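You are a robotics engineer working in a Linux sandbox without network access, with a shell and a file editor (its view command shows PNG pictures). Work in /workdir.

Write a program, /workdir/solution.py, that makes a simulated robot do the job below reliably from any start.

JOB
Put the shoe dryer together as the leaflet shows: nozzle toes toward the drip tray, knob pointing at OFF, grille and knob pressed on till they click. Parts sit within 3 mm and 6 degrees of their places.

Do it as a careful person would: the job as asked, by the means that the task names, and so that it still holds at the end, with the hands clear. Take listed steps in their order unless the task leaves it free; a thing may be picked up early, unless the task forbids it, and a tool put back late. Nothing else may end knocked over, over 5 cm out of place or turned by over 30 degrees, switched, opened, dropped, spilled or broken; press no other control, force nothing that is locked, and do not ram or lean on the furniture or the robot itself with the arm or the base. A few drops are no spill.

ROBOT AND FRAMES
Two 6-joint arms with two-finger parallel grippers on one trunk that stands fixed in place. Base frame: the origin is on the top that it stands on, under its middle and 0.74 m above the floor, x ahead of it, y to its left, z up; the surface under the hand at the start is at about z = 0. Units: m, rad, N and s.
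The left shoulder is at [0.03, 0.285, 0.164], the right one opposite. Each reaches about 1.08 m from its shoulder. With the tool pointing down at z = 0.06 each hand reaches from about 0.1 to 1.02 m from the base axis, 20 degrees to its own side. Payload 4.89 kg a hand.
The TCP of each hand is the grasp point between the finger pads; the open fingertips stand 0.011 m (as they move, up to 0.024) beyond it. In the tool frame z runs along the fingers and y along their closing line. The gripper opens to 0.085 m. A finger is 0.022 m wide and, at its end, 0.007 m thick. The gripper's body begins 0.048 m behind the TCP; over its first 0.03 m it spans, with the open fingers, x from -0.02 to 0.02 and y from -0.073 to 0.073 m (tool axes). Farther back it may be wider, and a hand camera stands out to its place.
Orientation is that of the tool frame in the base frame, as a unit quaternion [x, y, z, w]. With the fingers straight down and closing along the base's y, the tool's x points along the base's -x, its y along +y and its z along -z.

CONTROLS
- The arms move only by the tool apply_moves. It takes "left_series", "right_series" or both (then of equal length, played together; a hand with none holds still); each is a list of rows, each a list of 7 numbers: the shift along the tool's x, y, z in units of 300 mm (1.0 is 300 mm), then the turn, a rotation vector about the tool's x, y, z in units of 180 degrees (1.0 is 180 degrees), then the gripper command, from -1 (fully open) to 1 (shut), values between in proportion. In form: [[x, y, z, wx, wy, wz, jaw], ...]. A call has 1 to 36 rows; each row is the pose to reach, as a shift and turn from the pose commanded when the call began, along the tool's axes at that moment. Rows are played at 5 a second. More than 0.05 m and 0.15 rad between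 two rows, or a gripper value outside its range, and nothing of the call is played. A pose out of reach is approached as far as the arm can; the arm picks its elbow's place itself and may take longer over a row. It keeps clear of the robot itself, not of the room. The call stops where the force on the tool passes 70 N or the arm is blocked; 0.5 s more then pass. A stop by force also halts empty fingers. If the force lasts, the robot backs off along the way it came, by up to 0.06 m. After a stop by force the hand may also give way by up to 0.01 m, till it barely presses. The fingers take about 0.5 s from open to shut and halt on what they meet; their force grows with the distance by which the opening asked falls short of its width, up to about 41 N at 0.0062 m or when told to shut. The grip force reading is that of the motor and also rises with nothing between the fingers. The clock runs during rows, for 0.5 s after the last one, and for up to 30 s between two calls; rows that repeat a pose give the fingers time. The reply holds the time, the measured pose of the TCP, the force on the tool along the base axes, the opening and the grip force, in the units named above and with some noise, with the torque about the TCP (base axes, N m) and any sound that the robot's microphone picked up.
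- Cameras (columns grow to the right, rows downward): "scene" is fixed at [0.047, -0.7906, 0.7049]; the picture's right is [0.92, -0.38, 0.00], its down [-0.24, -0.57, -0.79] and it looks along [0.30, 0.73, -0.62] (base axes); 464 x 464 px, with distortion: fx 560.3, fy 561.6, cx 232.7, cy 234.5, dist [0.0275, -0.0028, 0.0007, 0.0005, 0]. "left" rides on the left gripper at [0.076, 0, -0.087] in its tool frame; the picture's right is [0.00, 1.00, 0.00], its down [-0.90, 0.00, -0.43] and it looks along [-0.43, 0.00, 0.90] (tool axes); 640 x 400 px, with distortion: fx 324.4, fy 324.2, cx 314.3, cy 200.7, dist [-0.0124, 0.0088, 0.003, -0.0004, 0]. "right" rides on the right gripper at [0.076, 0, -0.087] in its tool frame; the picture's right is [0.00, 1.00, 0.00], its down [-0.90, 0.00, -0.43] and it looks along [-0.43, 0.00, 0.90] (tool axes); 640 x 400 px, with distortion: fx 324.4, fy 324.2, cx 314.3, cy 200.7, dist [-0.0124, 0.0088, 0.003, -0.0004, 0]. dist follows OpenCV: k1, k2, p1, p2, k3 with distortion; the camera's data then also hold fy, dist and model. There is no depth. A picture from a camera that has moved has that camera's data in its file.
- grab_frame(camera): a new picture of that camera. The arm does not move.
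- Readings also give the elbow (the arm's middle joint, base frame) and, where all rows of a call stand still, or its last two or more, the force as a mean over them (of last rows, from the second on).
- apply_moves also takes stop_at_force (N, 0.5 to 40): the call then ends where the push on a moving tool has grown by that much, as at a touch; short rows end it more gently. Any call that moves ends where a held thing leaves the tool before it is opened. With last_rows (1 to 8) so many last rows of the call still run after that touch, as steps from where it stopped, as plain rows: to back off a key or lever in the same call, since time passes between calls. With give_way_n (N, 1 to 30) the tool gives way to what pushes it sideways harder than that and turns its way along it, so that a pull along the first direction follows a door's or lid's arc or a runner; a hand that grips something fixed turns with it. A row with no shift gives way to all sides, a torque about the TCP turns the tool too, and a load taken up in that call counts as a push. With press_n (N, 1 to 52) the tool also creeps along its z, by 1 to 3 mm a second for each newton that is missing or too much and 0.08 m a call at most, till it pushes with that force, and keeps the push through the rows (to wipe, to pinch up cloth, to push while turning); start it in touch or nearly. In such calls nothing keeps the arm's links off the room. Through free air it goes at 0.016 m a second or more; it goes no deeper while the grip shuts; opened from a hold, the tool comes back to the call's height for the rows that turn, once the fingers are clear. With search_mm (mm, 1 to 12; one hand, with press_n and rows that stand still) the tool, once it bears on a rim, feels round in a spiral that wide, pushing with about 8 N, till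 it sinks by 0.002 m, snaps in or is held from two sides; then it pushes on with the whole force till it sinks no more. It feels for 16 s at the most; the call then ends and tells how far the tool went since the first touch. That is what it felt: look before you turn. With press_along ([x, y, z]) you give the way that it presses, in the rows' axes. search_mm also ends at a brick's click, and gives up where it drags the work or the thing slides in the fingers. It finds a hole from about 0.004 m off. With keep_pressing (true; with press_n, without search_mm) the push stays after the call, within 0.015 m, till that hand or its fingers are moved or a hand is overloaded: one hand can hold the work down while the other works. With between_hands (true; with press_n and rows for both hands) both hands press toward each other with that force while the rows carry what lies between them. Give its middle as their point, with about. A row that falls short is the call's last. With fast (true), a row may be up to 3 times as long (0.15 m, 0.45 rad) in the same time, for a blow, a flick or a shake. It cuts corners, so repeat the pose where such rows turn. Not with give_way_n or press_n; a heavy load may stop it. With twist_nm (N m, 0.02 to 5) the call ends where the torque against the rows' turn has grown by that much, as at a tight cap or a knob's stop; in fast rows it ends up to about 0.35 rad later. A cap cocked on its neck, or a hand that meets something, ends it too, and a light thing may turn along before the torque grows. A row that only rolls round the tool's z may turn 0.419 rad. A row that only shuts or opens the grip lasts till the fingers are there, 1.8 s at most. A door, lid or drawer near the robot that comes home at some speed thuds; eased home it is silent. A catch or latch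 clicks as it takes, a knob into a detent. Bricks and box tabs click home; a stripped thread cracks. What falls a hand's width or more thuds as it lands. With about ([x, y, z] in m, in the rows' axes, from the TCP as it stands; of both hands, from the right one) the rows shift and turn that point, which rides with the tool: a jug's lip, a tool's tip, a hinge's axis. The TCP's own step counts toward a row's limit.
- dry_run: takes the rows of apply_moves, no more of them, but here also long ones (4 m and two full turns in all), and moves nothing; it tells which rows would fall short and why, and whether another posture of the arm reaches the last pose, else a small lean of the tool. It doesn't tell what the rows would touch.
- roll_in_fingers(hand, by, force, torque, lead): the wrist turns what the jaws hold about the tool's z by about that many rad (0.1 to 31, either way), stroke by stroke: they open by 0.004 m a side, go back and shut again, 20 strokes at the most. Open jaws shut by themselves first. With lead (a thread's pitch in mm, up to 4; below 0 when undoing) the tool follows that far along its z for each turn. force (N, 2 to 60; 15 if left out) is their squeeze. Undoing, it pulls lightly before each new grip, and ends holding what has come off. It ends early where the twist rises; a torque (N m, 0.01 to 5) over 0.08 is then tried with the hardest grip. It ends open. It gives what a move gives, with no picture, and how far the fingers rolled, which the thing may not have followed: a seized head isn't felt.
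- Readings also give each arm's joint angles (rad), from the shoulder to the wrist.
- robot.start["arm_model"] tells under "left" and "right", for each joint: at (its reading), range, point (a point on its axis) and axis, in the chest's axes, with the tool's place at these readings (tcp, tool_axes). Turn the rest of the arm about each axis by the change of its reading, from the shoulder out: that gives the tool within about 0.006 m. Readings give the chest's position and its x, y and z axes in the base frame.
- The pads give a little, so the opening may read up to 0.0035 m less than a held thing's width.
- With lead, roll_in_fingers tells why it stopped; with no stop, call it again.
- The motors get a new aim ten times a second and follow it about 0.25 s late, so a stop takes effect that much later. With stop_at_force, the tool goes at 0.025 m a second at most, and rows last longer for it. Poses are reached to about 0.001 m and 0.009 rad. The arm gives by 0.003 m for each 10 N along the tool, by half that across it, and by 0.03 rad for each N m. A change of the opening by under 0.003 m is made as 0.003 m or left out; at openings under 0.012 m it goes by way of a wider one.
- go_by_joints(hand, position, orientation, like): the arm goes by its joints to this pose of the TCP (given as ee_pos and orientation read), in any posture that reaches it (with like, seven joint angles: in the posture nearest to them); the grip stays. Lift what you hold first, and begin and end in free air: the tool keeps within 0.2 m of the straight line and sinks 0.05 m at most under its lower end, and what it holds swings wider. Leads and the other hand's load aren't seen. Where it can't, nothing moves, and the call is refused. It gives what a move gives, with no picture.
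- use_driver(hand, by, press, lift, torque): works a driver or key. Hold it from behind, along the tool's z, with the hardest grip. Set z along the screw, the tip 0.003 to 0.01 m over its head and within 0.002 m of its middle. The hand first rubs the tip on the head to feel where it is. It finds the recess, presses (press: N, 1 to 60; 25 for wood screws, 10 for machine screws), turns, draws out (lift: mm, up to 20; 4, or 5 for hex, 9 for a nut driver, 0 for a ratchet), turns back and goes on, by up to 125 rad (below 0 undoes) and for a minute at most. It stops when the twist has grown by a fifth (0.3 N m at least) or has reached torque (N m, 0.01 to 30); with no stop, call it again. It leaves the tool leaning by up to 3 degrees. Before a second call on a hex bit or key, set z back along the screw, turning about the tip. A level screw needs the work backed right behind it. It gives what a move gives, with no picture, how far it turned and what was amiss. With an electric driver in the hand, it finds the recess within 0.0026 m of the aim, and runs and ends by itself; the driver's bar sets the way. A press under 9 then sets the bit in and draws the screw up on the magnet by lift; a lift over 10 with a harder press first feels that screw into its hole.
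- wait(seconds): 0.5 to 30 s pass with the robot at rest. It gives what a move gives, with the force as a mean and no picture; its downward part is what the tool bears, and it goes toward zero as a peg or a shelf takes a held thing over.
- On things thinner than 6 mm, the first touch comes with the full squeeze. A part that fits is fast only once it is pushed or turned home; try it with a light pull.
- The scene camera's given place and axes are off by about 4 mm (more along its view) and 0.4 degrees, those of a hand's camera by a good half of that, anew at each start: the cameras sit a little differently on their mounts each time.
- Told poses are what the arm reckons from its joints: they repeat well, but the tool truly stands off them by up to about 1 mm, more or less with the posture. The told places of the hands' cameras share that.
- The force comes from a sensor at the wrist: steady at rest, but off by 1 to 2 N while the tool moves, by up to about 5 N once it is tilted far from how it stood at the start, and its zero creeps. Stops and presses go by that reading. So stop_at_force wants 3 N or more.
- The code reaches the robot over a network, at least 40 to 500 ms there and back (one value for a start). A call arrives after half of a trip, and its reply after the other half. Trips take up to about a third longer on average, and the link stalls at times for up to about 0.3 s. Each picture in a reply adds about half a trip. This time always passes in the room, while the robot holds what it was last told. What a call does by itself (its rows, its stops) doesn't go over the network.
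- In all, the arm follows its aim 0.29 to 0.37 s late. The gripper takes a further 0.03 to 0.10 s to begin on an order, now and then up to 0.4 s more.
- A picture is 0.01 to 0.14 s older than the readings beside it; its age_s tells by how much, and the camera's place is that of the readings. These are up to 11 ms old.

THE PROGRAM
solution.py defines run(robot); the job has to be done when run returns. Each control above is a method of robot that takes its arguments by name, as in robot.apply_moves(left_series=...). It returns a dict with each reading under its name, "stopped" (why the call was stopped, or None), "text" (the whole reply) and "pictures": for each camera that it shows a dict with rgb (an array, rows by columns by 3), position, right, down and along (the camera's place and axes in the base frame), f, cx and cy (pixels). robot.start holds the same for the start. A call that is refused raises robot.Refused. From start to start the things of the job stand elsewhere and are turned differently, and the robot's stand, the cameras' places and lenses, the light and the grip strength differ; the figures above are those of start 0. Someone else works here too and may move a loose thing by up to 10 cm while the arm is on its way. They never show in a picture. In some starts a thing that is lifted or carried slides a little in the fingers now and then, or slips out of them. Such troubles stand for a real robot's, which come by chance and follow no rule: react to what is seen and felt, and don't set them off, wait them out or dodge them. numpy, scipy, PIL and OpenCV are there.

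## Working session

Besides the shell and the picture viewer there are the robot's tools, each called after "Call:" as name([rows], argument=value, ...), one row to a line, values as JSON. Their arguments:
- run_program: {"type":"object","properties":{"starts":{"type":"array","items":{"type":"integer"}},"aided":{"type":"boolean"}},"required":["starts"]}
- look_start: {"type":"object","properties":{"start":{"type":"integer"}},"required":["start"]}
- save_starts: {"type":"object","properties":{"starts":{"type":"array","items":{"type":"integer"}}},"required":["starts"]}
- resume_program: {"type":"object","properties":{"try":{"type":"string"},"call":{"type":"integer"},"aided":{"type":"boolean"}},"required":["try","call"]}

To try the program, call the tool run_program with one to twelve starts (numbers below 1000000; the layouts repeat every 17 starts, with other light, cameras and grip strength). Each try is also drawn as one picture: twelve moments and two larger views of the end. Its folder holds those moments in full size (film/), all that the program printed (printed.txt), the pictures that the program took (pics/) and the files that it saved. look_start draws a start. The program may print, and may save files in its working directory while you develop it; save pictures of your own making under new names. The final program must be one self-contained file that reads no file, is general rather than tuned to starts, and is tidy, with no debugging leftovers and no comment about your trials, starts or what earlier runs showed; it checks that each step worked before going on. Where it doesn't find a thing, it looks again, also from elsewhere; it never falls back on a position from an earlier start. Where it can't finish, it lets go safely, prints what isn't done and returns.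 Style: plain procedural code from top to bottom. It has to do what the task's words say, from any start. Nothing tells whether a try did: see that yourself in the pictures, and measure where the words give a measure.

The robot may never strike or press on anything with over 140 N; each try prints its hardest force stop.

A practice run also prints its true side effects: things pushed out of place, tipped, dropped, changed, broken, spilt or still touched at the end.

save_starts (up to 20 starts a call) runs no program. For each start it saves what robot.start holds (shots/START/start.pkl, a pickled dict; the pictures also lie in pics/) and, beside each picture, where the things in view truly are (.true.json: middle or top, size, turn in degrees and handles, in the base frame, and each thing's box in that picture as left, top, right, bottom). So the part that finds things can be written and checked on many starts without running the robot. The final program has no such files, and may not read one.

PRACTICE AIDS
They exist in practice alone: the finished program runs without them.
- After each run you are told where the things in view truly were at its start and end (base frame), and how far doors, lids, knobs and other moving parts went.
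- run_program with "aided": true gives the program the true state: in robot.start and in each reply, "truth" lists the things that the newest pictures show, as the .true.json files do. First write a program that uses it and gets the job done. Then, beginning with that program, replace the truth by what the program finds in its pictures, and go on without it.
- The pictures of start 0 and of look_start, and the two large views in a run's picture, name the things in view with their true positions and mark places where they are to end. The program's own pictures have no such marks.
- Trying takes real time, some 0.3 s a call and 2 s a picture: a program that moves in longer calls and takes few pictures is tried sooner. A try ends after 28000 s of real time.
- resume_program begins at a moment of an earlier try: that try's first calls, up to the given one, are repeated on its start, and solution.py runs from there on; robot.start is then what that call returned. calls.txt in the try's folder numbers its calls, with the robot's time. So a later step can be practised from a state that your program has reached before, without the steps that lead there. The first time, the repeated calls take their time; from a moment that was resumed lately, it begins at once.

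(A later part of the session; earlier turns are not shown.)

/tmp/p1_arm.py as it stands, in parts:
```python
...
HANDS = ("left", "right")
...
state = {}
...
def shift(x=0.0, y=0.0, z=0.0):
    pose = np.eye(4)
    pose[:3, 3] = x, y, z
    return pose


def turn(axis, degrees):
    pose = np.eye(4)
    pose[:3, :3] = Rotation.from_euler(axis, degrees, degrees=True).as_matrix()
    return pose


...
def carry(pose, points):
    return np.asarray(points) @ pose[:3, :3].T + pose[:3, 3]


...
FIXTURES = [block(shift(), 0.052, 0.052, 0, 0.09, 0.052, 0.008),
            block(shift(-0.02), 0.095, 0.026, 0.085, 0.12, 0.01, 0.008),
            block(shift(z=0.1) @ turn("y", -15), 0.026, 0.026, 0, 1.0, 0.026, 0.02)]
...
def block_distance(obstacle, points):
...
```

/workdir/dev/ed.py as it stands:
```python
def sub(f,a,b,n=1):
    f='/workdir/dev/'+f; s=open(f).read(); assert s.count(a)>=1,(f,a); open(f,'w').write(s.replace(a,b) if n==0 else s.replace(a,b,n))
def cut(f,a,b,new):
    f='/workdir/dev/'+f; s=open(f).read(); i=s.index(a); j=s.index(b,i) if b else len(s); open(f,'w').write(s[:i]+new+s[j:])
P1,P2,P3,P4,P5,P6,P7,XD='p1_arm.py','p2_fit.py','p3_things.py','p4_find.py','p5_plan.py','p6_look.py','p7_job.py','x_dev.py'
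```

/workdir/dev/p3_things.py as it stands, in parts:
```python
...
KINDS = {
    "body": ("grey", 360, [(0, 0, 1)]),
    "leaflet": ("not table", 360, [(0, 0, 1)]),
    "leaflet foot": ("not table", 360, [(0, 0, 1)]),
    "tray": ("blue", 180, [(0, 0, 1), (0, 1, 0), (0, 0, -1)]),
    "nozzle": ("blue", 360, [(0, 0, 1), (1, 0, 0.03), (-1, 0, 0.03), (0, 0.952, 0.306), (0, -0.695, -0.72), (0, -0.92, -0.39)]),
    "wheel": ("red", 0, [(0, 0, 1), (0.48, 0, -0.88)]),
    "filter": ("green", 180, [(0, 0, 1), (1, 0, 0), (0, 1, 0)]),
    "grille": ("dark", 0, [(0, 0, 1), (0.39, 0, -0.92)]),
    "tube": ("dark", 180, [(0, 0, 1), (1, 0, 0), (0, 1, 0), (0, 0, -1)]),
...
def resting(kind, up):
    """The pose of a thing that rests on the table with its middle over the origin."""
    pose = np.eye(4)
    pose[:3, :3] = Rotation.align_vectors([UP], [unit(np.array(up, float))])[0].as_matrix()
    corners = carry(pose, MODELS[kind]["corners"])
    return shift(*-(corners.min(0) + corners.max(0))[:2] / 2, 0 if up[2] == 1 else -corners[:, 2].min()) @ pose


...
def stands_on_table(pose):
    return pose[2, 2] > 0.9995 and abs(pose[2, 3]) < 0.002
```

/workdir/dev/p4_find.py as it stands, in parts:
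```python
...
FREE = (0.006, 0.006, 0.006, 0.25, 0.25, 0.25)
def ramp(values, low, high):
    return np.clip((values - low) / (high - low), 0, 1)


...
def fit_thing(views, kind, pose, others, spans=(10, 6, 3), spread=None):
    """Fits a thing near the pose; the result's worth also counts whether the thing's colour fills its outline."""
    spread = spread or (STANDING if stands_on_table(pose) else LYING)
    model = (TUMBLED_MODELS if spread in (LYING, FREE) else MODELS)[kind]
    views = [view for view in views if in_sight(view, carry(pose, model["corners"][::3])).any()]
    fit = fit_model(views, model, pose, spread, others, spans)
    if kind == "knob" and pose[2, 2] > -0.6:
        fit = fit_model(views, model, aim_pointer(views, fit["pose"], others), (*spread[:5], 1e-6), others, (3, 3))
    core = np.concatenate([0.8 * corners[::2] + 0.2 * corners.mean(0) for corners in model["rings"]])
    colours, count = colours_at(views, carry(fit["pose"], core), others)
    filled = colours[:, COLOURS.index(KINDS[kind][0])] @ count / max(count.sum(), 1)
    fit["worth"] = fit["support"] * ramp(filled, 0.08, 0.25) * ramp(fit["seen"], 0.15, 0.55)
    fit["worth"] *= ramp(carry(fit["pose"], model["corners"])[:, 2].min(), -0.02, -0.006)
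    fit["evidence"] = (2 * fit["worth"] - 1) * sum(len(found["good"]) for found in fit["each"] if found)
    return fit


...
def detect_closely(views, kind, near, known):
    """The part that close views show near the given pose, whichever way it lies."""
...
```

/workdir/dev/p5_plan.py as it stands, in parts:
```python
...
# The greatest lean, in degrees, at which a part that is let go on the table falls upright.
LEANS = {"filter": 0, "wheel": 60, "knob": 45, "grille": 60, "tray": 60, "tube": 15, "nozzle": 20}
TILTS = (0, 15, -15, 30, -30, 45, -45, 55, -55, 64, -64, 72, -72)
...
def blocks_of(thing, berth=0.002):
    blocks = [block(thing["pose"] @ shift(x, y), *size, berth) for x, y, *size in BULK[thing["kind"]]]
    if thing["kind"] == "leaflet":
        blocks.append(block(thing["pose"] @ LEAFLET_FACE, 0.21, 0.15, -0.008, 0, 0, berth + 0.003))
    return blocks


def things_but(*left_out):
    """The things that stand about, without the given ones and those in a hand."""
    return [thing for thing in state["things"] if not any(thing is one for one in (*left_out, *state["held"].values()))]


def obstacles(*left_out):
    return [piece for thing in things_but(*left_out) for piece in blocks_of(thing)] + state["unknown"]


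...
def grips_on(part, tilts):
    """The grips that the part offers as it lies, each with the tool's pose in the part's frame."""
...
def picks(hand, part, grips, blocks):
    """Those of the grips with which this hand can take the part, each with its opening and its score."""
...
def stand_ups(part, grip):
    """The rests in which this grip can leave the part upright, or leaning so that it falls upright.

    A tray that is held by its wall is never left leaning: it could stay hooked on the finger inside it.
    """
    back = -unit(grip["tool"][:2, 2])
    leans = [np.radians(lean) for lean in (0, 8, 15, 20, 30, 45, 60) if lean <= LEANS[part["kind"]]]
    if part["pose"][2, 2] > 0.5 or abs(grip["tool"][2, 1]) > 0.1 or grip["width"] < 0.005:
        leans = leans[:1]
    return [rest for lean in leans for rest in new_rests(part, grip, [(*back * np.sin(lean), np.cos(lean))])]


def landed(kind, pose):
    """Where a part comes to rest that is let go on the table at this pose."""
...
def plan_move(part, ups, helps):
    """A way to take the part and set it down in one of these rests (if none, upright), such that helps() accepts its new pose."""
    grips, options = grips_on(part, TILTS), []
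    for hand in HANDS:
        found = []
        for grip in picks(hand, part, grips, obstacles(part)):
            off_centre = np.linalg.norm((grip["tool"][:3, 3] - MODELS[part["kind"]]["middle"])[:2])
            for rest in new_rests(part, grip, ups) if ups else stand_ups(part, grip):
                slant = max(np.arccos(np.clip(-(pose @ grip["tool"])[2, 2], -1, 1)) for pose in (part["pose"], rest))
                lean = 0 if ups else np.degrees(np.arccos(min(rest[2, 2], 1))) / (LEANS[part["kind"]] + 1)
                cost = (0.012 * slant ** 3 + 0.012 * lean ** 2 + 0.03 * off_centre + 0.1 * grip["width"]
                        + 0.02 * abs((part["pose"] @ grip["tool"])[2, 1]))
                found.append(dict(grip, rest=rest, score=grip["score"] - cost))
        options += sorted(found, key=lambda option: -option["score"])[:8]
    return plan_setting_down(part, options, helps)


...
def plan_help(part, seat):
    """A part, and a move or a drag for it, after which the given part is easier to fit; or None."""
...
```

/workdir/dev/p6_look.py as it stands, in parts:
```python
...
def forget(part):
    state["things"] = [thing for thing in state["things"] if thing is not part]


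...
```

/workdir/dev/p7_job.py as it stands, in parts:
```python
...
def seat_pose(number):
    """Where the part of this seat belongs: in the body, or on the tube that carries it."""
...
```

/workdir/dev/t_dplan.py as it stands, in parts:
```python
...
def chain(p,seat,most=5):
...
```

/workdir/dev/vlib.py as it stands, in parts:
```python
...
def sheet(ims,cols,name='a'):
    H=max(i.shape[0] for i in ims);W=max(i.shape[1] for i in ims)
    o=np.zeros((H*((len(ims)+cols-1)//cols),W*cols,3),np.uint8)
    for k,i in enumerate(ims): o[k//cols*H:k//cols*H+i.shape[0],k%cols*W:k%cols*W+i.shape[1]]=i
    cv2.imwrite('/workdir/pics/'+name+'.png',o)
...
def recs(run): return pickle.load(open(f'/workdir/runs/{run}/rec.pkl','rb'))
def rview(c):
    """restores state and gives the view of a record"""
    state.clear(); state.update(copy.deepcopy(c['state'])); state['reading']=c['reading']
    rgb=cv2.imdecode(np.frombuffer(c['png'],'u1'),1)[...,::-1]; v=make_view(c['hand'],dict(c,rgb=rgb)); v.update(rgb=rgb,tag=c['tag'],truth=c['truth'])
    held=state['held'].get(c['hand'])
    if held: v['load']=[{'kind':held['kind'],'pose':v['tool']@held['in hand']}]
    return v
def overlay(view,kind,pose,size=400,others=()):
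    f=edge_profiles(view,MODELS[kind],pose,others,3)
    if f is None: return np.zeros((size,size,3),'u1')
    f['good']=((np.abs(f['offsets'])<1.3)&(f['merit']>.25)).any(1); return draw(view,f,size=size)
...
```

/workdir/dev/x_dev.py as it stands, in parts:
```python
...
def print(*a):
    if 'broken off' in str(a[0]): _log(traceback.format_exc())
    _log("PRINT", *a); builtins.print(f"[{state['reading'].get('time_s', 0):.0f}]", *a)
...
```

View /workdir/runs/030_start92/film.png

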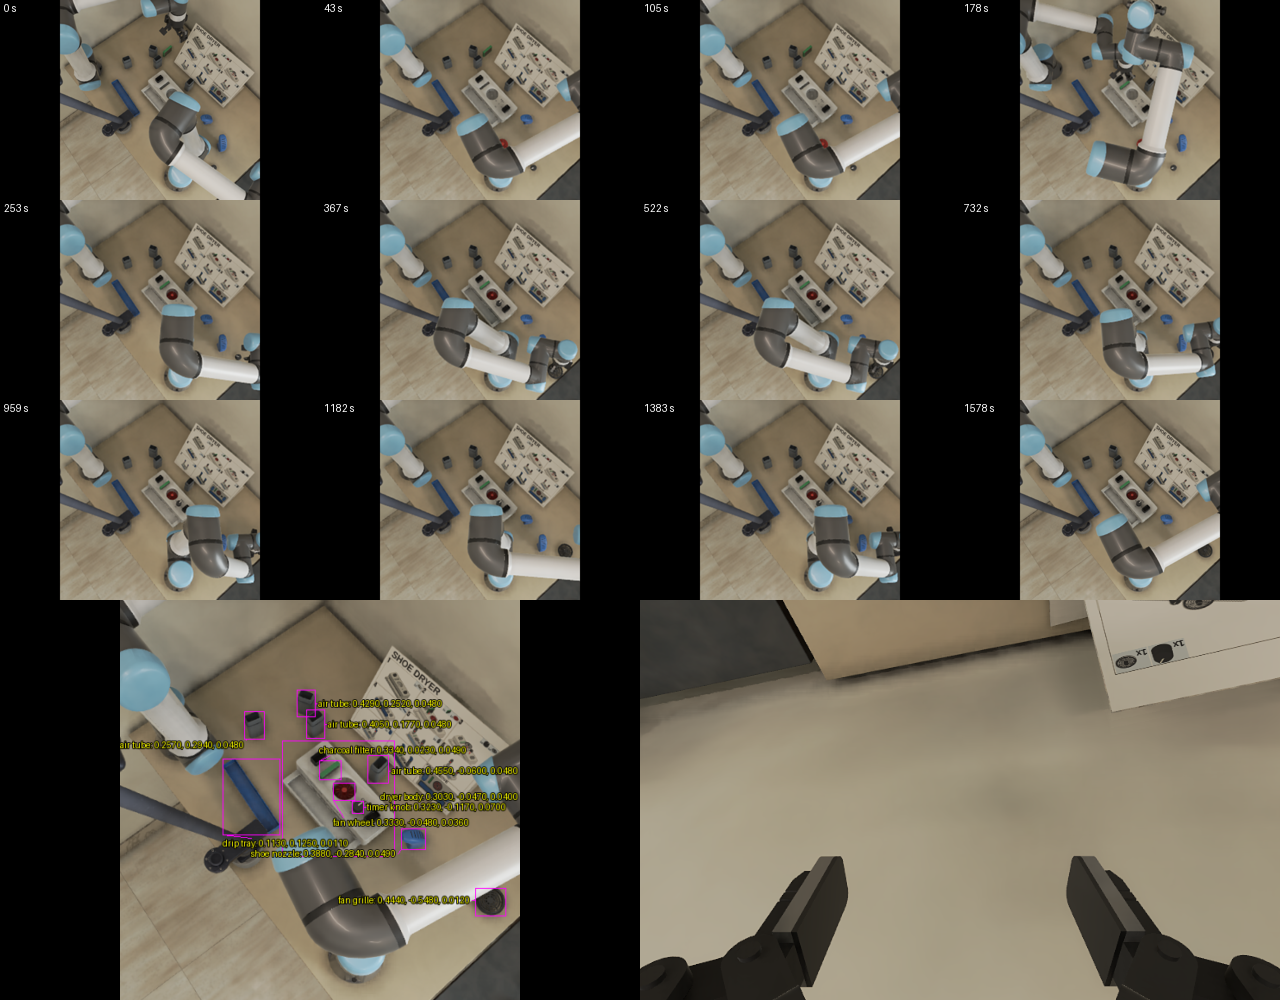

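```bash
cd /workdir; sed -n 131,345p dev/p4_find.py; cat dev/vlib.py
```

```text
def overlaps(thing, things, depth=0.001):
    """Whether the thing's core lies in another thing or in the robot; the body's bay and the tray are hollow."""
    core = np.concatenate([0.6 * corners[::2] + 0.4 * corners.mean(0) for corners in MODELS[thing["kind"]]["rings"]])
    core = np.r_[carry(thing["pose"], core), [middle(thing)]]
    gaps = [block_distance((*fixture[:3], 0.0), core).min() + 0.004 for fixture in FIXTURES]
    for other in things:
        if other["kind"] == "body":
            gaps += [block_distance(piece, core).min() + depth for piece in blocks_of(other, 0)]
        elif other["kind"] != "tray" or KINDS[thing["kind"]][0] == "blue":
            gaps.append(model_distance(other["kind"], other["pose"], core).min() + depth)
    return min(gaps) < 0


def best_fit(views, kind, pose, others, thorough):
    """The best of several fits that start at and around the pose."""
    best = fit_thing(views, kind, pose, others)
    if thorough or 0.2 < best["worth"] < 0.7:
        steps = (0, -0.014, 0.014) if thorough else (0,)
        yaws = ((0, -0.45, 0.45, -0.9, 0.9) if thorough else (0, -0.45, 0.45)) if KINDS[kind][1] or not is_upright(pose) else (0,)
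        starts = [nudged(pose, np.array([x, y, 0, 0, 0, yaw])) for x in steps for y in steps for yaw in yaws]
        best = max([best] + [fit_thing(views, kind, start, others, (16, 10, 6, 3)) for start in starts], key=lambda fit: fit["worth"])
    if 0.2 < best["worth"] < 0.85:
        starts = [shift(x, y) @ best["pose"] for x, y in ((0.006, 0), (-0.006, 0), (0, 0.006), (0, -0.006))]
        best = max([best] + [fit_thing(views, kind, start, others, (6, 4, 3)) for start in starts], key=lambda fit: fit["worth"])
    return {"kind": kind, "pose": best["pose"], "worth": best["worth"]}


def detect(views, votes, kind, wanted, known, least):
    """Up to the wanted number of things of a kind, besides the known things.

    Upright ones are tried first, then toppled ones, then the best hints once more and thoroughly.
    """
    found, fits, ups = [], [], KINDS[kind][2]
    hints = {up: likely_poses(votes, kind, up) for up in ups[:1]}
    for tried, most, enough, thorough in ((ups[:1], 5 + 3 * wanted, max(least, 0.8), False),
                                          (ups[1:], 1 + 3 * wanted + 2 * len(ups), least, False), (ups, 1 + wanted, least, True)):
        hints.update({up: likely_poses(votes, kind, up) for up in tried if up not in hints})
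        for _, pose in sorted((hint for up in tried for hint in hints[up]), key=lambda hint: -hint[0]):
            if most and len(found) < wanted and not overlaps({"kind": kind, "pose": pose}, known + found):
                most -= 1
                fits.append(best_fit(views, kind, pose, known + found, thorough))
                if fits[-1]["worth"] > 0.88 and not overlaps(fits[-1], known + found):
                    found.append(fits[-1])
        for fit in sorted(fits, key=lambda fit: -fit["worth"]):
            if len(found) < wanted and fit["worth"] > enough and not overlaps(fit, known + found):
                found.append(fit)
        if len(found) == wanted:
            break
    return found


def discounted(view, kind, known):
    """The view, with little weight left to the pixels that owe the colour of this kind to one of the known things."""
    colour, classes = KINDS[kind][0], colour_classes(view).copy()
    mask = np.zeros(classes.shape[:2], np.uint8)
    for thing in known:
        model = MODELS[thing["kind"]]
        alike = KINDS[thing["kind"]][0] in (colour, "not table")
        for patch in model["rings"] if alike else model["dark patches"] if kind == "filter" or colour == "dark" else ():
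            pixels, depths = project(view, carry(thing["pose"], patch))
            if depths.min() > 0.02:
                cv2.fillConvexPoly(mask, cv2.convexHull(np.round(pixels).astype(np.int32)), 1)
    classes[cv2.dilate(mask, np.ones((7, 7), np.uint8)) > 0] *= 0.3
    return dict(view, classes=classes)


def tumbled_hints(views, kind, spots, others):
    """Poses in any attitude in which the thing's colour fills its shape and ends around it, climbed to from the spots."""
    model = MODELS[kind]
    cloud = chance.uniform(-1, 1, (4000, 3)) * (model["half"] + 0.013)
    distance = model_distance(kind, shift(*-model["middle"]), cloud)
    probes = np.r_[cloud[distance < 0.001][:60], cloud[(distance > 0.004) & (distance < 0.013)][:90]]

    def score(turns, places):
        points = probes @ np.swapaxes(turns, 1, 2) + places[:, None]
        colours = colours_at(views, points.reshape(-1, 3), others)[0][:, COLOURS.index(KINDS[kind][0])].reshape(len(places), -1)
        return (colours * (points[..., 2] > -0.002))[:, :60].mean(1) - 0.7 * colours[:, 60:].mean(1)

    places = spots[chance.integers(len(spots), size=1500)]
    turns = Rotation.from_quat(chance.normal(size=(len(places), 4))).as_matrix()
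    scores = score(turns, places)
    for count, step, rounds in ((360, 1.0, 6), (150, 0.6, 14), (60, 0.3, 25), (24, 0, 0)):
        chosen = []
        for k in np.argsort(-scores):
            gaps = np.linalg.norm(places[chosen] - places[k], axis=1)
            along, aside = turns[chosen, :, 2] @ turns[k, :, 2], turns[chosen, :, 0] @ turns[k, :, 0]
            alike = (gaps < 0.01) & (along > 0.94) & ((np.abs(aside) > 0.9) | (KINDS[kind][1] == 0))
            if len(chosen) < count and (gaps < 0.035).sum() < count / 2 and not alike.any():
                chosen.append(k)
        turns, places, scores = turns[chosen], places[chosen], scores[chosen]
        for _ in range(rounds):
            jog = step * chance.normal(size=(len(places), 6)) * chance.choice([0.4, 1.0], (len(places), 1))
            new_turns = Rotation.from_rotvec(0.3 * jog[:, 3:]).as_matrix() @ turns
            new_places = places + np.einsum("nij,nj->ni", turns, jog[:, :3] * (0.005 + 0.2 * model["half"]))
            new_scores = score(new_turns, new_places)
            better = new_scores > scores
            turns[better], places[better], scores[better] = new_turns[better], new_places[better], new_scores[better]
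    poses = np.tile(np.eye(4), (len(places), 1, 1))
    poses[:, :3, :3], poses[:, :3, 3] = turns, places - turns @ model["middle"]
    return poses[scores > 0.1]


def fit_tumbled(views, kind, starts, others, patience):
    """The best fit in any attitude: from the starts, then from the better fits turned over, laid to rest or jogged."""
    centre, ups = shift(*MODELS[kind]["middle"]), KINDS[kind][2]
    fits = [fit_thing(views, kind, start, others, (12, 6, 3), FREE) for start in starts]
    for attempt in range(patience):
        fits.sort(key=lambda fit: -fit["evidence"] if fit["worth"] > 0.7 else -fit["worth"])
        if attempt > 60 and fits[0]["worth"] > 0.82:
            break
        pose = fits[int(chance.exponential(2 + attempt / 40)) % len(fits)]["pose"] @ centre
        jog = chance.normal(size=6) * [0.004, 0.004, 0.009, 0.06, 0.06, 0.06]
        if attempt % 3 == 0:
            pose = pose @ turn("xy"[attempt % 2], chance.choice([0, 45, -45, 90, -90, 180, 180])) @ turn("z", 45 * chance.integers(8))
        elif attempt % 3 == 1:
            up = ups[chance.integers(len(ups)) if attempt % 2 else 0]
            pose[:3, :3] = (turn("z", chance.uniform(0, 360)) @ resting(kind, up))[:3, :3]
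        else:
            jog[3:] *= 5
        fits.append(fit_thing(views, kind, nudged(pose, jog) @ inverse(centre), others, (20, 12, 6, 3), FREE))
    return fits[0]


def levelled(kind, pose):
    """The pose made level about the thing's middle, either way up, and set on the table if it is close to it."""
    centre = shift(*MODELS[kind]["middle"])
    lean = Rotation.align_vectors([UP * np.sign(pose[2, 2])], [pose[:3, 2]])[0].as_rotvec()
    pose = nudged(pose @ centre, np.r_[0, 0, 0, lean]) @ inverse(centre)
    low = carry(pose, MODELS[kind]["corners"])[:, 2].min()
    return shift(z=-low * (low < 0.006)) @ pose


def detect_closely(views, kind, near, known):
    """The part that close views show near the given pose, whichever way it lies."""
    views = [discounted(view, kind, known) for view in views]
    centre = shift(*MODELS[kind]["middle"])
    spots = (near @ centre)[:3, 3] + chance.normal(size=(200, 3)) * 0.01
    fit = fit_tumbled(views, kind, [near, *tumbled_hints(views, kind, spots, known)], known, 500)
    pose = fit["pose"]
    if kind == "filter" and pose[2, 2] < 0:
        pose = pose @ centre @ turn("y", 180) @ inverse(centre)
    if abs(pose[2, 2]) > (0.96 if kind == "knob" else 0.998):
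        pose = fit_thing(views, kind, levelled(kind, pose), known, (4, 3), STANDING)["pose"]
    return {"kind": kind, "pose": pose, "worth": fit["worth"]}


def detect_roughly(views, kind, known, barren):
    """The likeliest pose of a part that may lie any way and anywhere, except at the barren places; or None."""
    views = [discounted(view, kind, known) for view in views]
    votes = colour_votes(views, known, 0.06)[KINDS[kind][0]]
    blobs = gaussian_filter(votes, (0.6, 1.6, 1.6)) - 0.7 * gaussian_filter(votes, (0, 6, 6))
    for place in barren:
        blobs[np.linalg.norm(VOXELS[..., :2] - place[:2], axis=-1) < 0.04] = 0
    hints = tumbled_hints(views, kind, VOXELS.reshape(-1, 3)[np.argsort(-blobs.ravel())[:1500]], known)
    hints = [pose for pose in hints if all(np.linalg.norm(carry(pose, MODELS[kind]["middle"]) - place) > 0.03 for place in barren)]
    fit = hints and fit_tumbled(views, kind, hints, known, 150)
    return fit["pose"] if fit and fit["worth"] > 0.45 else None


def detect_leaflet(views, body, least):
    """The leaflet, if the views show it, found by the straight foot of its board."""
    hints = sorted(likely_poses(colour_votes(views, [body]), "leaflet foot", (0, 0, 1)), key=lambda hint: -hint[0])
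    fits = [fit_thing(views, "leaflet", pose @ shift(x), [body]) for _, pose in hints[:8] for x in np.arange(-0.04, 0.05, 0.02)]
    found = [{"kind": "leaflet", "pose": fit["pose"], "worth": fit["support"] * ramp(fit["seen"], 0.1, 0.25)} for fit in fits]
    return sorted((one for one in found if one["worth"] > least), key=lambda one: -one["worth"])[:1]


# ---------------------------------------------------------------- calibrating the hand cameras

PAD_FRAME = np.array([[0, 0, 1, 0], [0, -1, 0, 0], [1, 0, 0, 0], [0, 0, 0, 1.0]])
PADS = build_model([prism(ring(0.0171, 0.0025, 0.0112, x=-0.0094, y=y), 0.0113, "pale") for y in (0.0467, -0.0467)])


def fit_pads(views):
    """A view of the open fingers against a blurred background, and the pads' pose as it shows them."""
    still = dict(views[0], image=np.median([view["image"] for view in views], 0))
    starts = [still["tool"] @ shift(x, y, z) @ PAD_FRAME for x in (-0.003, 0, 0.003) for y in (-0.003, 0, 0.003)
              for z in (-0.003, 0, 0.003)]
    fits = [fit_model([still], PADS, start, [0.003] * 3 + [0.006] * 3, None, (8, 4, 3)) for start in starts]
    return still, max(fits, key=lambda fit: fit["support"])["pose"]


def calibrate(hand, views, body, others):
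    """Corrects the camera's place on the hand, from views of the body and of the open finger pads.

    Gives the body's pose as this camera now sees it, and how well the views agree with it.
    """
    still, pads = fit_pads(views)
    pads = inverse(camera_pose(still)) @ pads
    for spans in ((12, 7, 4, 3), (4, 3)):
        mount = state["mount"][hand]
        normal = np.diag(1 / np.square([0.003] * 3 + [0.005] * 3 + [0.01, 0.01, 0.03]))
        pull = -normal @ np.r_[difference(mount, state["told mount"][hand]), 0, 0, 0]
        sightings = [(view, body, fit_model([view], MODELS["body"], body, [0.004] * 3 + [0.015] * 3, others, spans),
                      [4e-4, 4e-4, 5e-4, 0.004, 0.004, 0.001]) for view in views]
        sightings.append((still, still["tool"] @ PAD_FRAME,
                          fit_model([still], PADS, camera_pose(still) @ pads, [0.003] * 3 + [0.006] * 3, None, (3, 3)),
                          [1e-4] * 3 + [0.008] * 3))
        for view, pose, fit, noise in sightings:
            if fit["support"] > 0.65 and fit["seen"] > 0.4:
                axes, lever = view["tool"][:3, :3], pose[:3, 3] - camera_pose(view)[:3, 3]
                slope = np.zeros((6, 9))
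                slope[:3, :3] = slope[3:, 3:6] = -axes
                slope[:3, 3:6] = -np.cross(axes.T, lever).T
                slope[[0, 1, 5], [6, 7, 8]] = view is not still
                weight = np.linalg.inv(np.linalg.inv(fit["information"] + np.eye(6)) + np.diag(np.square(noise)))
                normal += slope.T @ weight @ slope
                pull += slope.T @ weight @ difference(fit["pose"], pose)
        step = np.linalg.solve(normal, pull)
        state["mount"][hand] = nudged(mount, step[:6])
        body = nudged(body, np.array([step[6], step[7], 0, 0, 0, step[8]]))
    return body, fit_model(views, MODELS["body"], body, STANDING, others, (3,))["support"]
import pickle,glob,time,sys
for f in [f[:-3].split('/')[-1] for f in sorted(glob.glob('/workdir/dev/p[0-9]_*.py'))]: exec(open(f'/workdir/dev/{f}.py').read())
def reset(): state.update({'mount':{},'told mount':{},'calibrated':set(),'held':{},'balks':{'left':[],'right':[]},'table tint':{},'views':[],'right edge':.66,'far wall':.69,'left wall':.54})
def load(path):
    d=pickle.load(open(path,'rb')); reset(); V=[]
    for c in d['pics']:
        state['reading']=c['reading']; v=make_view(c['hand'],c); v.update(tag=c['tag'],rgb=c['rgb'],truth=c['truth'],reading=c['reading']); V.append(v)
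    return V,d['truth']
def loadpk(path):
    c=pickle.load(open(path,'rb')); h=c['hand']; r=dict(pickle.load(open('/workdir/shots/0/start.pkl','rb')))
    for k in('ee_pos','orientation','grip_width','joint angles'): r[h+'_'+k]=c[k]
    r[OTHER[h]+'_joint angles']=[-2.5,-.5,0,1,1,1.5,0]
    state['reading']=r; v=make_view(h,c); v['rgb']=c['rgb']; v['tag']=path.split('/')[-1]; return v
KIND={'dryer body':'body','fan wheel':'wheel','charcoal filter':'filter','drip tray':'tray','air tube':'tube','shoe nozzle':'nozzle','fan grille':'grille','timer knob':'knob','dryer leaflet':'leaflet'}
def true_pose(t):
    k=KIND[t['name']]; P=shift(*t['centre'][:2])@turn('z',t['yaw'])
    if k=='body': P=P@shift(y=.03)
    if k=='nozzle': P=P@shift(y=.014)
    if k=='filter' and t['tilt']: P=P@shift(z=.007)@turn('y',90)@shift(z=-.027)
    return P
def draw(view,found,scale=3,size=None,gam=.7):
    px=found['pixels']; lo=np.maximum(px.min(0)-12,0).astype(int); hi=np.minimum(px.max(0)+12,[639,399]).astype(int)
    if size: scale=size/max(hi-lo)
    im=(255*(view['rgb'][lo[1]:hi[1],lo[0]:hi[0],::-1]/255.)**gam).astype('u1'); im=cv2.resize(im,None,fx=scale,fy=scale,interpolation=cv2.INTER_CUBIC)
    for p,g in zip(px,found['good']):
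        cv2.circle(im,tuple(map(int,np.round(((p-lo+.5)*scale-.5)*16))),14,(0,255,0) if g else (0,0,255),-1,cv2.LINE_AA,4)
    if size: o=np.zeros((size,size,3),'u1'); o[:im.shape[0],:im.shape[1]]=im[:size,:size]; im=o
    return im
def sheet(ims,cols,name='a'):
    H=max(i.shape[0] for i in ims);W=max(i.shape[1] for i in ims)
    o=np.zeros((H*((len(ims)+cols-1)//cols),W*cols,3),np.uint8)
    for k,i in enumerate(ims): o[k//cols*H:k//cols*H+i.shape[0],k%cols*W:k%cols*W+i.shape[1]]=i
    cv2.imwrite('/workdir/pics/'+name+'.png',o)
def measure(make,par,obs,spread,sig=None,rounds=3,spans=(7,4,3),fixed=()):
    """obs: list of [views,pose]; fits dims in par (dict, mm)"""
    keys=[k for k in par if k not in fixed]; p0=dict(par); anchors=[o[1] for o in obs]
    for it in range(rounds):
        m=make({k:v/1000 for k,v in par.items()}); dm=[make({j:(v+(.05 if j==k else 0))/1000 for j,v in par.items()}) for k in keys]
        A=np.diag([1/(sig or 3)**2]*len(keys)); b=A@np.array([p0[k]-par[k] for k in keys]); res=[]
        for o,an in zip(obs,anchors):
            r=fit_model(o[0],m,o[1],spread,spans=spans,anchor=an); r=fit_model(o[0],m,r['pose'],spread,spans=(3,),anchor=an); o[1]=r['pose']; res.append(r)
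            Js,Jp,w,y=[],[],[],[]
            for f in r['each']:
                if not f: continue
                e=f['edge']; t=(np.linalg.norm(f['local']-m['from'][e],axis=1)/np.linalg.norm(m['to'][e]-m['from'][e],axis=1))[:,None]
                Js.append(np.stack([(((d['from'][e]*(1-t)+d['to'][e]*t-f['local'])@o[1][:3,:3].T)*f['slope'][:,:3]).sum(1)/.05 for d in dm],1)); Jp.append(f['slope']); w.append(f['weight']); y.append(f['place'])
            if not Js: continue
            Js,Jp,w,y=map(np.concatenate,(Js,Jp,w,y)); Pr=np.diag(1/np.square(spread)); Hp=np.linalg.inv(Jp.T@(Jp*w[:,None])+Pr); C=Js.T@(Jp*w[:,None])
            A+=Js.T@(Js*w[:,None])-C@Hp@C.T; b+=Js.T@(w*y)-C@Hp@(Jp.T@(w*y)-Pr@difference(o[1],an))
        d=np.linalg.solve(A,b)
        for k,x in zip(keys,d): par[k]+=x
    sd=np.sqrt(np.diag(np.linalg.inv(A)))
    print(' '.join(f'{k}={par[k]:.2f}({s:.2f})' for k,s in zip(keys,sd)),'support',np.mean([r['support'] for r in res]).round(2))
    return res
_cp=camera_pose
def camera_pose(view): return view['camera'] if 'camera' in view else _cp(view)
RUNS=['007_start0','007_start9','007_start13']+[f'008_start{k}' for k in(1,2,3,4,5,6,7,8,10,11,12,16)]
def cached():
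    C=pickle.load(open('/workdir/dev/cache.pkl','rb'))
    for V,T in C.values():
        for v in V: v['image']=cv2.GaussianBlur(np.asarray(v['rgb'],np.float32),(0,0),.6); v['load']=[]
    return C
import copy
def recs(run): return pickle.load(open(f'/workdir/runs/{run}/rec.pkl','rb'))
def rview(c):
    """restores state and gives the view of a record"""
    state.clear(); state.update(copy.deepcopy(c['state'])); state['reading']=c['reading']
    rgb=cv2.imdecode(np.frombuffer(c['png'],'u1'),1)[...,::-1]; v=make_view(c['hand'],dict(c,rgb=rgb)); v.update(rgb=rgb,tag=c['tag'],truth=c['truth'])
    held=state['held'].get(c['hand'])
    if held: v['load']=[{'kind':held['kind'],'pose':v['tool']@held['in hand']}]
    return v
def overlay(view,kind,pose,size=400,others=()):
    f=edge_profiles(view,MODELS[kind],pose,others,3)
    if f is None: return np.zeros((size,size,3),'u1')
    f['good']=((np.abs(f['offsets'])<1.3)&(f['merit']>.25)).any(1); return draw(view,f,size=size)
def full(v,items,k=1.3):
    """items: (kind,pose,others)"""
    im=(255*(v['rgb'][...,::-1]/255.)**.75).astype('u1').copy(); im=cv2.resize(im,None,fx=k,fy=k,interpolation=cv2.INTER_CUBIC)
    for kind,pose,others in items:
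        f=edge_profiles(v,MODELS[kind],pose,others,3)
        if f:
            good=((np.abs(f['offsets'])<1.3)&(f['merit']>.25)).any(1)
            for p,g in zip(f['pixels'],good): cv2.circle(im,tuple(map(int,np.round(((p+.5)*k-.5)*16))),14,(0,255,0) if g else (0,0,255),-1,cv2.LINE_AA,4)
    return im
```

```bash
cd /workdir; export OMP_NUM_THREADS=1 OPENBLAS_NUM_THREADS=1; cat > dev/e.py <<'E'
exec(open('/workdir/dev/vlib.py').read())
R=recs('030_start92')
ks=[k for k,c in enumerate(R) if 170<=c['call']<=179]
print([(k,R[k]['call'],R[k]['tag']) for k in ks])
ks=[k for k,c in enumerate(R) if 'examine' in c['tag'] and c['call']<=179][-3:]
V=[rview(R[k]) for k in ks]
up=shift(.3222,-.593,.0086); dn=shift(.3222,-.593,.023)@turn('x',180)
sheet([overlay(v,'grille',P,330) for P in (up,dn) for v in V],3)
for P in (up,dn):
    f=fit_thing(V,'grille',P,things_but(),(7,4,3),FREE); print(f['worth'],f['evidence'],f['support'],f['pose'][:3,3],f['pose'][2,2])
E
python3 dev/e.py
```

```text
[(46, 171, '<lambda>/look_around/look'), (47, 173, '<lambda>/look_around/look'), (48, 175, 'examine/look_around/look'), (49, 177, 'examine/look_around/look'), (50, 179, 'examine/look_around/look')]
0.8162790697674419 544.0000000000001 0.8162790697674419 [ 0.32221855 -0.59304845  0.00860775] 0.9999889017213958
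0.8890429958391124 561.0000000000001 0.8890429958391124 [ 0.32224971 -0.5929925   0.02351953] -0.9999628237049994
```

View /workdir/pics/a.png

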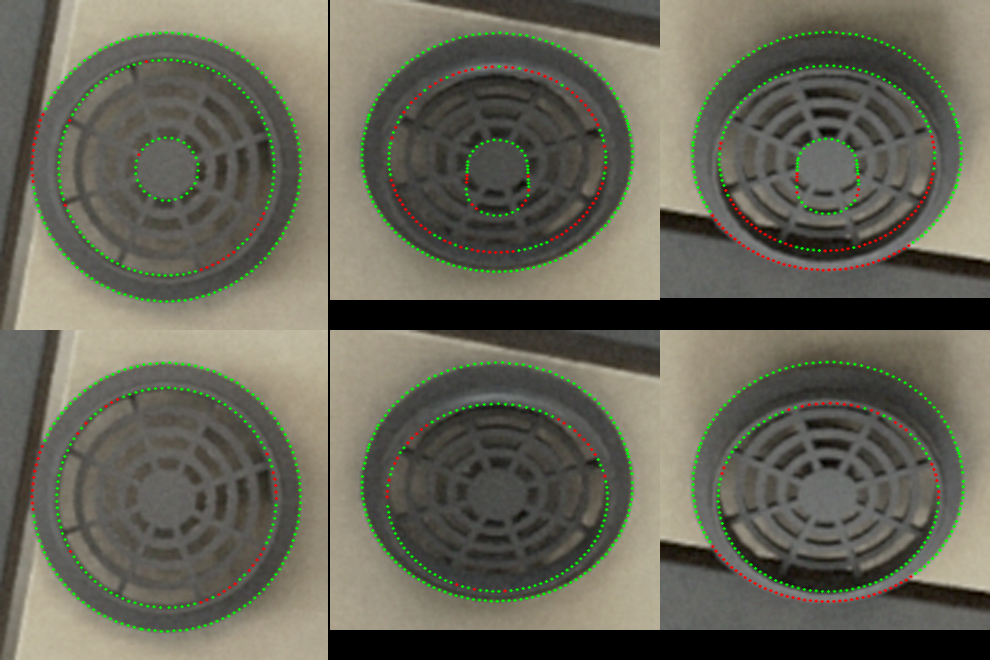

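```bash
cd /workdir; export OMP_NUM_THREADS=1 OPENBLAS_NUM_THREADS=1; python3 - <<'E'
exec(open('dev/ed.py').read())
sub(P3,'''"wheel": ("red", 0, [(0, 0, 1), (0.48, 0, -0.88)]),''','''"wheel": ("red", 0, [(0, 0, 1), (0.48, 0, -0.88), (0, 0, -1)]),''')
sub(P3,'''[(0, 0, 1), (0.39, 0, -0.92)]),''','''[(0, 0, 1), (0, 0, -1)]),''')
sub(P4,'''    fit["worth"] *= ramp(carry(fit["pose"], model["corners"])[:, 2].min(), -0.02, -0.006)
''','''    low, centre = carry(fit["pose"], model["corners"])[:, 2].min(), carry(fit["pose"], model["middle"])
    floats = low > 0.005 and all(block_distance(piece, centre) > np.linalg.norm(model["half"])
                                 for piece in FIXTURES + [piece for other in others for piece in blocks_of(other)])
    fit["worth"] *= ramp(low, -0.02, -0.006) * (0.85 if floats else 1)
''')
E
grep -n "def resting" -A8 dev/p3_things.py
cat > dev/e.py <<'E'
exec(open('/workdir/dev/vlib.py').read())
R=recs('030_start92')
for call in (179,202,225,272):
    ks=[k for k,c in enumerate(R) if 'examine' in c['tag'] and c['call']<=call][-3:]
    V=[rview(R[k]) for k in ks]
    near=shift(.3222,-.593,.0086) if call<250 else shift(.444,-.547,0)
    f=detect_closely(V,'grille',near,things_but()); print(call,f['worth'],f['pose'][:3,3],f['pose'][2,2])
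part=f; state['things'].append(part)
G=grips_on(part,TILTS); print(len(G),sorted({(g['width'],g['tilt']) for g in G}))
for h in HANDS:
    P=picks(h,part,G,obstacles(part)); print(h,sorted({(g['width'],g['tilt']) for g in P}))
    print(sorted({(g['tilt'],round(np.degrees(np.arccos(r[2,2])))) for g in P for r in stand_ups(part,g)}))
E
python3 dev/e.py
```

```text
74:def resting(kind, up):
75-    """The pose of a thing that rests on the table with its middle over the origin."""
76-    pose = np.eye(4)
77-    pose[:3, :3] = Rotation.align_vectors([UP], [unit(np.array(up, float))])[0].as_matrix()
78-    corners = carry(pose, MODELS[kind]["corners"])
79-    return shift(*-(corners.min(0) + corners.max(0))[:2] / 2, 0 if up[2] == 1 else -corners[:, 2].min()) @ pose
80-
81-
82-def model_distance(kind, pose, points):
179 0.8904299583911235 [ 0.32224919 -0.59305072  0.02300002] -0.9999999999999999
202 0.8993006993006993 [ 0.32441458 -0.59153082  0.02300003] -1.0
225 0.898876404494382 [ 0.32436095 -0.59360031  0.02300003] -0.9999999999999997
272 0.9186535764375876 [ 0.44402167 -0.54726813  0.02300004] -0.9999999999999994
312 [(0.082, -72), (0.082, -64), (0.082, -55), (0.082, -45), (0.082, -30), (0.082, -15), (0.082, 0), (0.082, 15), (0.082, 30), (0.082, 45), (0.082, 55), (0.082, 64), (0.082, 72)]
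left []
[]
right [(0.082, -45), (0.082, -30), (0.082, -15), (0.082, 0), (0.082, 15), (0.082, 30), (0.082, 45), (0.082, 55)]
[(-45, 60), (45, 60), (55, 60)]
```

```bash
cd /workdir; export OMP_NUM_THREADS=1 OPENBLAS_NUM_THREADS=1; python3 - <<'E'
exec(open('dev/ed.py').read())
sub(P5,'''"grille": 60, "tray"''','''"grille": 75, "tray"''')
sub(P5,'''(0, 8, 15, 20, 30, 45, 60) if''','''(0, 8, 15, 20, 30, 45, 60, 68, 75) if''')
sub(P5,'''"wheel": 60, "knob"''','''"wheel": 68, "knob"''')
E
cat > dev/e.py <<'E'
exec(open('/workdir/dev/vlib.py').read())
R=recs('030_start92')
v=rview([c for c in R if c['call']<=272][-1])
def desc(h): 
    if not h: return None
    p=h[1]
    if 'way' in p: return ('drag',p['way'].round(2))
    return (h[0]['kind'],p['hand'],p['width'],p['tilt'],'lean',round(np.degrees(np.arccos(min(1,p['goal'][2,2])))),'tooltilt',round(np.degrees(np.arccos(-(p['goal']@p['tool'])[2,2]))),p['goal'][:2,3].round(2))
for kind,n in (('grille',3),('wheel',1),('knob',2)):
  for xy in ((.444,-.547),(.322,-.593),(.2,-.3),(.53,-.2),(.14,-.12),(.55,.4),(.2,.42)):
    part={'kind':kind,'pose':shift(*xy)@resting(kind,(0,0,-1)),'worth':1}; state['things'].append(part)
    t=time.time(); chain=[]
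    for _ in range(4):
        h=plan_help(part,seat_pose(n)); chain.append(desc(h))
        if not h or h[0] is not part: break
        part['pose']=shift(*h[1]['way'])@part['pose'] if 'way' in h[1] else landed(kind,h[1]['goal'])
        if stands_on_table(part['pose']): break
    print(kind,xy,chain,round(time.time()-t)); forget(part)
E
python3 dev/e.py
```

```text
grille (0.444, -0.547) [('grille', 'right', 0.082, 0, 'lean', 180, 'tooltilt', 0, array([ 0.51, -0.49])), ('grille', 'right', 0.082, 55, 'lean', 75, 'tooltilt', 50, array([ 0.51, -0.48]))] 6
grille (0.322, -0.593) [('grille', 'right', 0.082, 0, 'lean', 180, 'tooltilt', 0, array([ 0.51, -0.49])), ('grille', 'right', 0.082, 55, 'lean', 75, 'tooltilt', 50, array([ 0.51, -0.48]))] 7
grille (0.2, -0.3) [('grille', 'right', 0.082, 55, 'lean', 75, 'tooltilt', 50, array([ 0.51, -0.41]))] 1/workdir/dev/e.py:8: RuntimeWarning: invalid value encountered in arccos
  return (h[0]['kind'],p['hand'],p['width'],p['tilt'],'lean',round(np.degrees(np.arccos(min(1,p['goal'][2,2])))),'tooltilt',round(np.degrees(np.arccos(-(p['goal']@p['tool'])[2,2]))),p['goal'][:2,3].round(2))
Traceback (most recent call last):
  File "/workdir/dev/e.py", line 14, in <module>
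    h=plan_help(part,seat_pose(n)); chain.append(desc(h))
                                                 ~~~~^^^
  File "/workdir/dev/e.py", line 8, in desc
    return (h[0]['kind'],p['hand'],p['width'],p['tilt'],'lean',round(np.degrees(np.arccos(min(1,p['goal'][2,2])))),'tooltilt',round(np.degrees(np.arccos(-(p['goal']@p['tool'])[2,2]))),p['goal'][:2,3].round(2))
                                                                                                                              ~~~~~^^^^^^^^^^^^^^^^^^^^^^^^^^^^^^^^^^^^^^^^^^^^^^^^^^^^
ValueError: cannot convert float NaN to integer
```

```bash
cd /workdir; export OMP_NUM_THREADS=1 OPENBLAS_NUM_THREADS=1; python3 - <<'E'
exec(open('dev/ed.py').read())
sub(P5,'''        options += sorted(found, key=lambda option: -option["score"])[:8]
''','''        distinct = {}
        for k, option in enumerate(sorted(found, key=lambda option: -option["score"])):
            distinct.setdefault(k if KINDS[part["kind"]][1] else tuple((option["rest"] @ option["tool"])[2].round(2)), option)
        options += list(distinct.values())[:8]
''')
E
sed -i 's/np.arccos(-(p\[.goal.\]@p\[.tool.\])\[2,2\])/np.arccos(min(1,-(p["goal"]@p["tool"])[2,2]))/; s/np.arccos(min(1,p\[.goal.\]\[2,2\]))/np.arccos(np.clip(p["goal"][2,2],-1,1))/' dev/e.py; python3 dev/e.py | sed "s/array//g; s/'//g"
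```

```text
grille (0.444, -0.547) [(grille, right, 0.082, 55, lean, 75, tooltilt, 50, ([ 0.45, -0.54]))] 1
grille (0.322, -0.593) [(grille, right, 0.082, 55, lean, 75, tooltilt, 50, ([ 0.45, -0.54]))] 1
grille (0.2, -0.3) [(grille, right, 0.082, 55, lean, 75, tooltilt, 50, ([ 0.51, -0.41]))] 1
grille (0.53, -0.2) [(drag, ([-0.02,  0.02,  0.  ])), (tube, left, 0.036, 0, lean, 0, tooltilt, 0, ([0.54, 0.23]))] 11
grille (0.14, -0.12) [(grille, left, 0.082, -45, lean, 75, tooltilt, 60, ([ 0.13, -0.11]))] 1
grille (0.55, 0.4) [(grille, left, 0.082, -45, lean, 75, tooltilt, 60, ([0.54, 0.34]))] 1
grille (0.2, 0.42) [(grille, left, 0.082, -45, lean, 75, tooltilt, 60, ([0.4 , 0.41]))] 0
wheel (0.444, -0.547) [(wheel, right, 0.064, -45, lean, 68, tooltilt, 67, ([ 0.45, -0.55]))] 1
wheel (0.322, -0.593) [(wheel, right, 0.064, -45, lean, 68, tooltilt, 67, ([ 0.45, -0.55]))] 1
wheel (0.2, -0.3) [(wheel, right, 0.064, -45, lean, 68, tooltilt, 67, ([ 0.51, -0.41]))] 1
wheel (0.53, -0.2) [(drag, ([-0.03,  0.  ,  0.  ])), (wheel, right, 0.064, -15, lean, 151, tooltilt, 14, ([ 0.51, -0.4 ])), (wheel, right, 0.064, 45, lean, 68, tooltilt, 42, ([ 0.51, -0.4 ]))] 12
wheel (0.14, -0.12) [(wheel, left, 0.064, -45, lean, 68, tooltilt, 67, ([ 0.12, -0.16]))] 1
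wheel (0.55, 0.4) [(wheel, right, 0.064, -45, lean, 68, tooltilt, 67, ([ 0.54, -0.41]))] 1
wheel (0.2, 0.42) [(wheel, right, 0.064, 64, lean, 68, tooltilt, 48, ([0.5 , 0.35]))] 1
knob (0.444, -0.547) [(knob, right, 0.031, -45, lean, 90, tooltilt, 45, ([ 0.45, -0.56])), (knob, right, 0.031, 15, lean, 45, tooltilt, 30, ([ 0.45, -0.54]))] 3
knob (0.322, -0.593) [(knob, right, 0.031, -45, lean, 90, tooltilt, 45, ([ 0.4 , -0.56])), (knob, right, 0.031, -15, lean, 30, tooltilt, 45, ([ 0.39, -0.55]))] 3
knob (0.2, -0.3) [(knob, right, 0.031, -45, lean, 90, tooltilt, 45, ([ 0.13, -0.09])), (knob, left, 0.031, -45, lean, 20, tooltilt, 25, ([ 0.12, -0.1 ]))] 4
knob (0.53, -0.2) [(nozzle, right, 0.041, 15, lean, 0, tooltilt, 15, ([ 0.5, -0.4]))] 4
knob (0.14, -0.12) [(knob, right, 0.031, -45, lean, 90, tooltilt, 45, ([ 0.13, -0.1 ])), (knob, right, 0.031, -15, lean, 30, tooltilt, 45, ([ 0.12, -0.1 ]))] 4
knob (0.55, 0.4) [(knob, left, 0.031, -45, lean, 90, tooltilt, 45, ([0.54, 0.4 ])), (knob, left, 0.031, 15, lean, 45, tooltilt, 60, ([0.37, 0.41]))] 2
knob (0.2, 0.42) [(knob, right, 0.031, 55, lean, 90, tooltilt, 35, ([0.39, 0.4 ])), (knob, left, 0.031, 15, lean, 45, tooltilt, 60, ([0.39, 0.4 ]))] 1
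```

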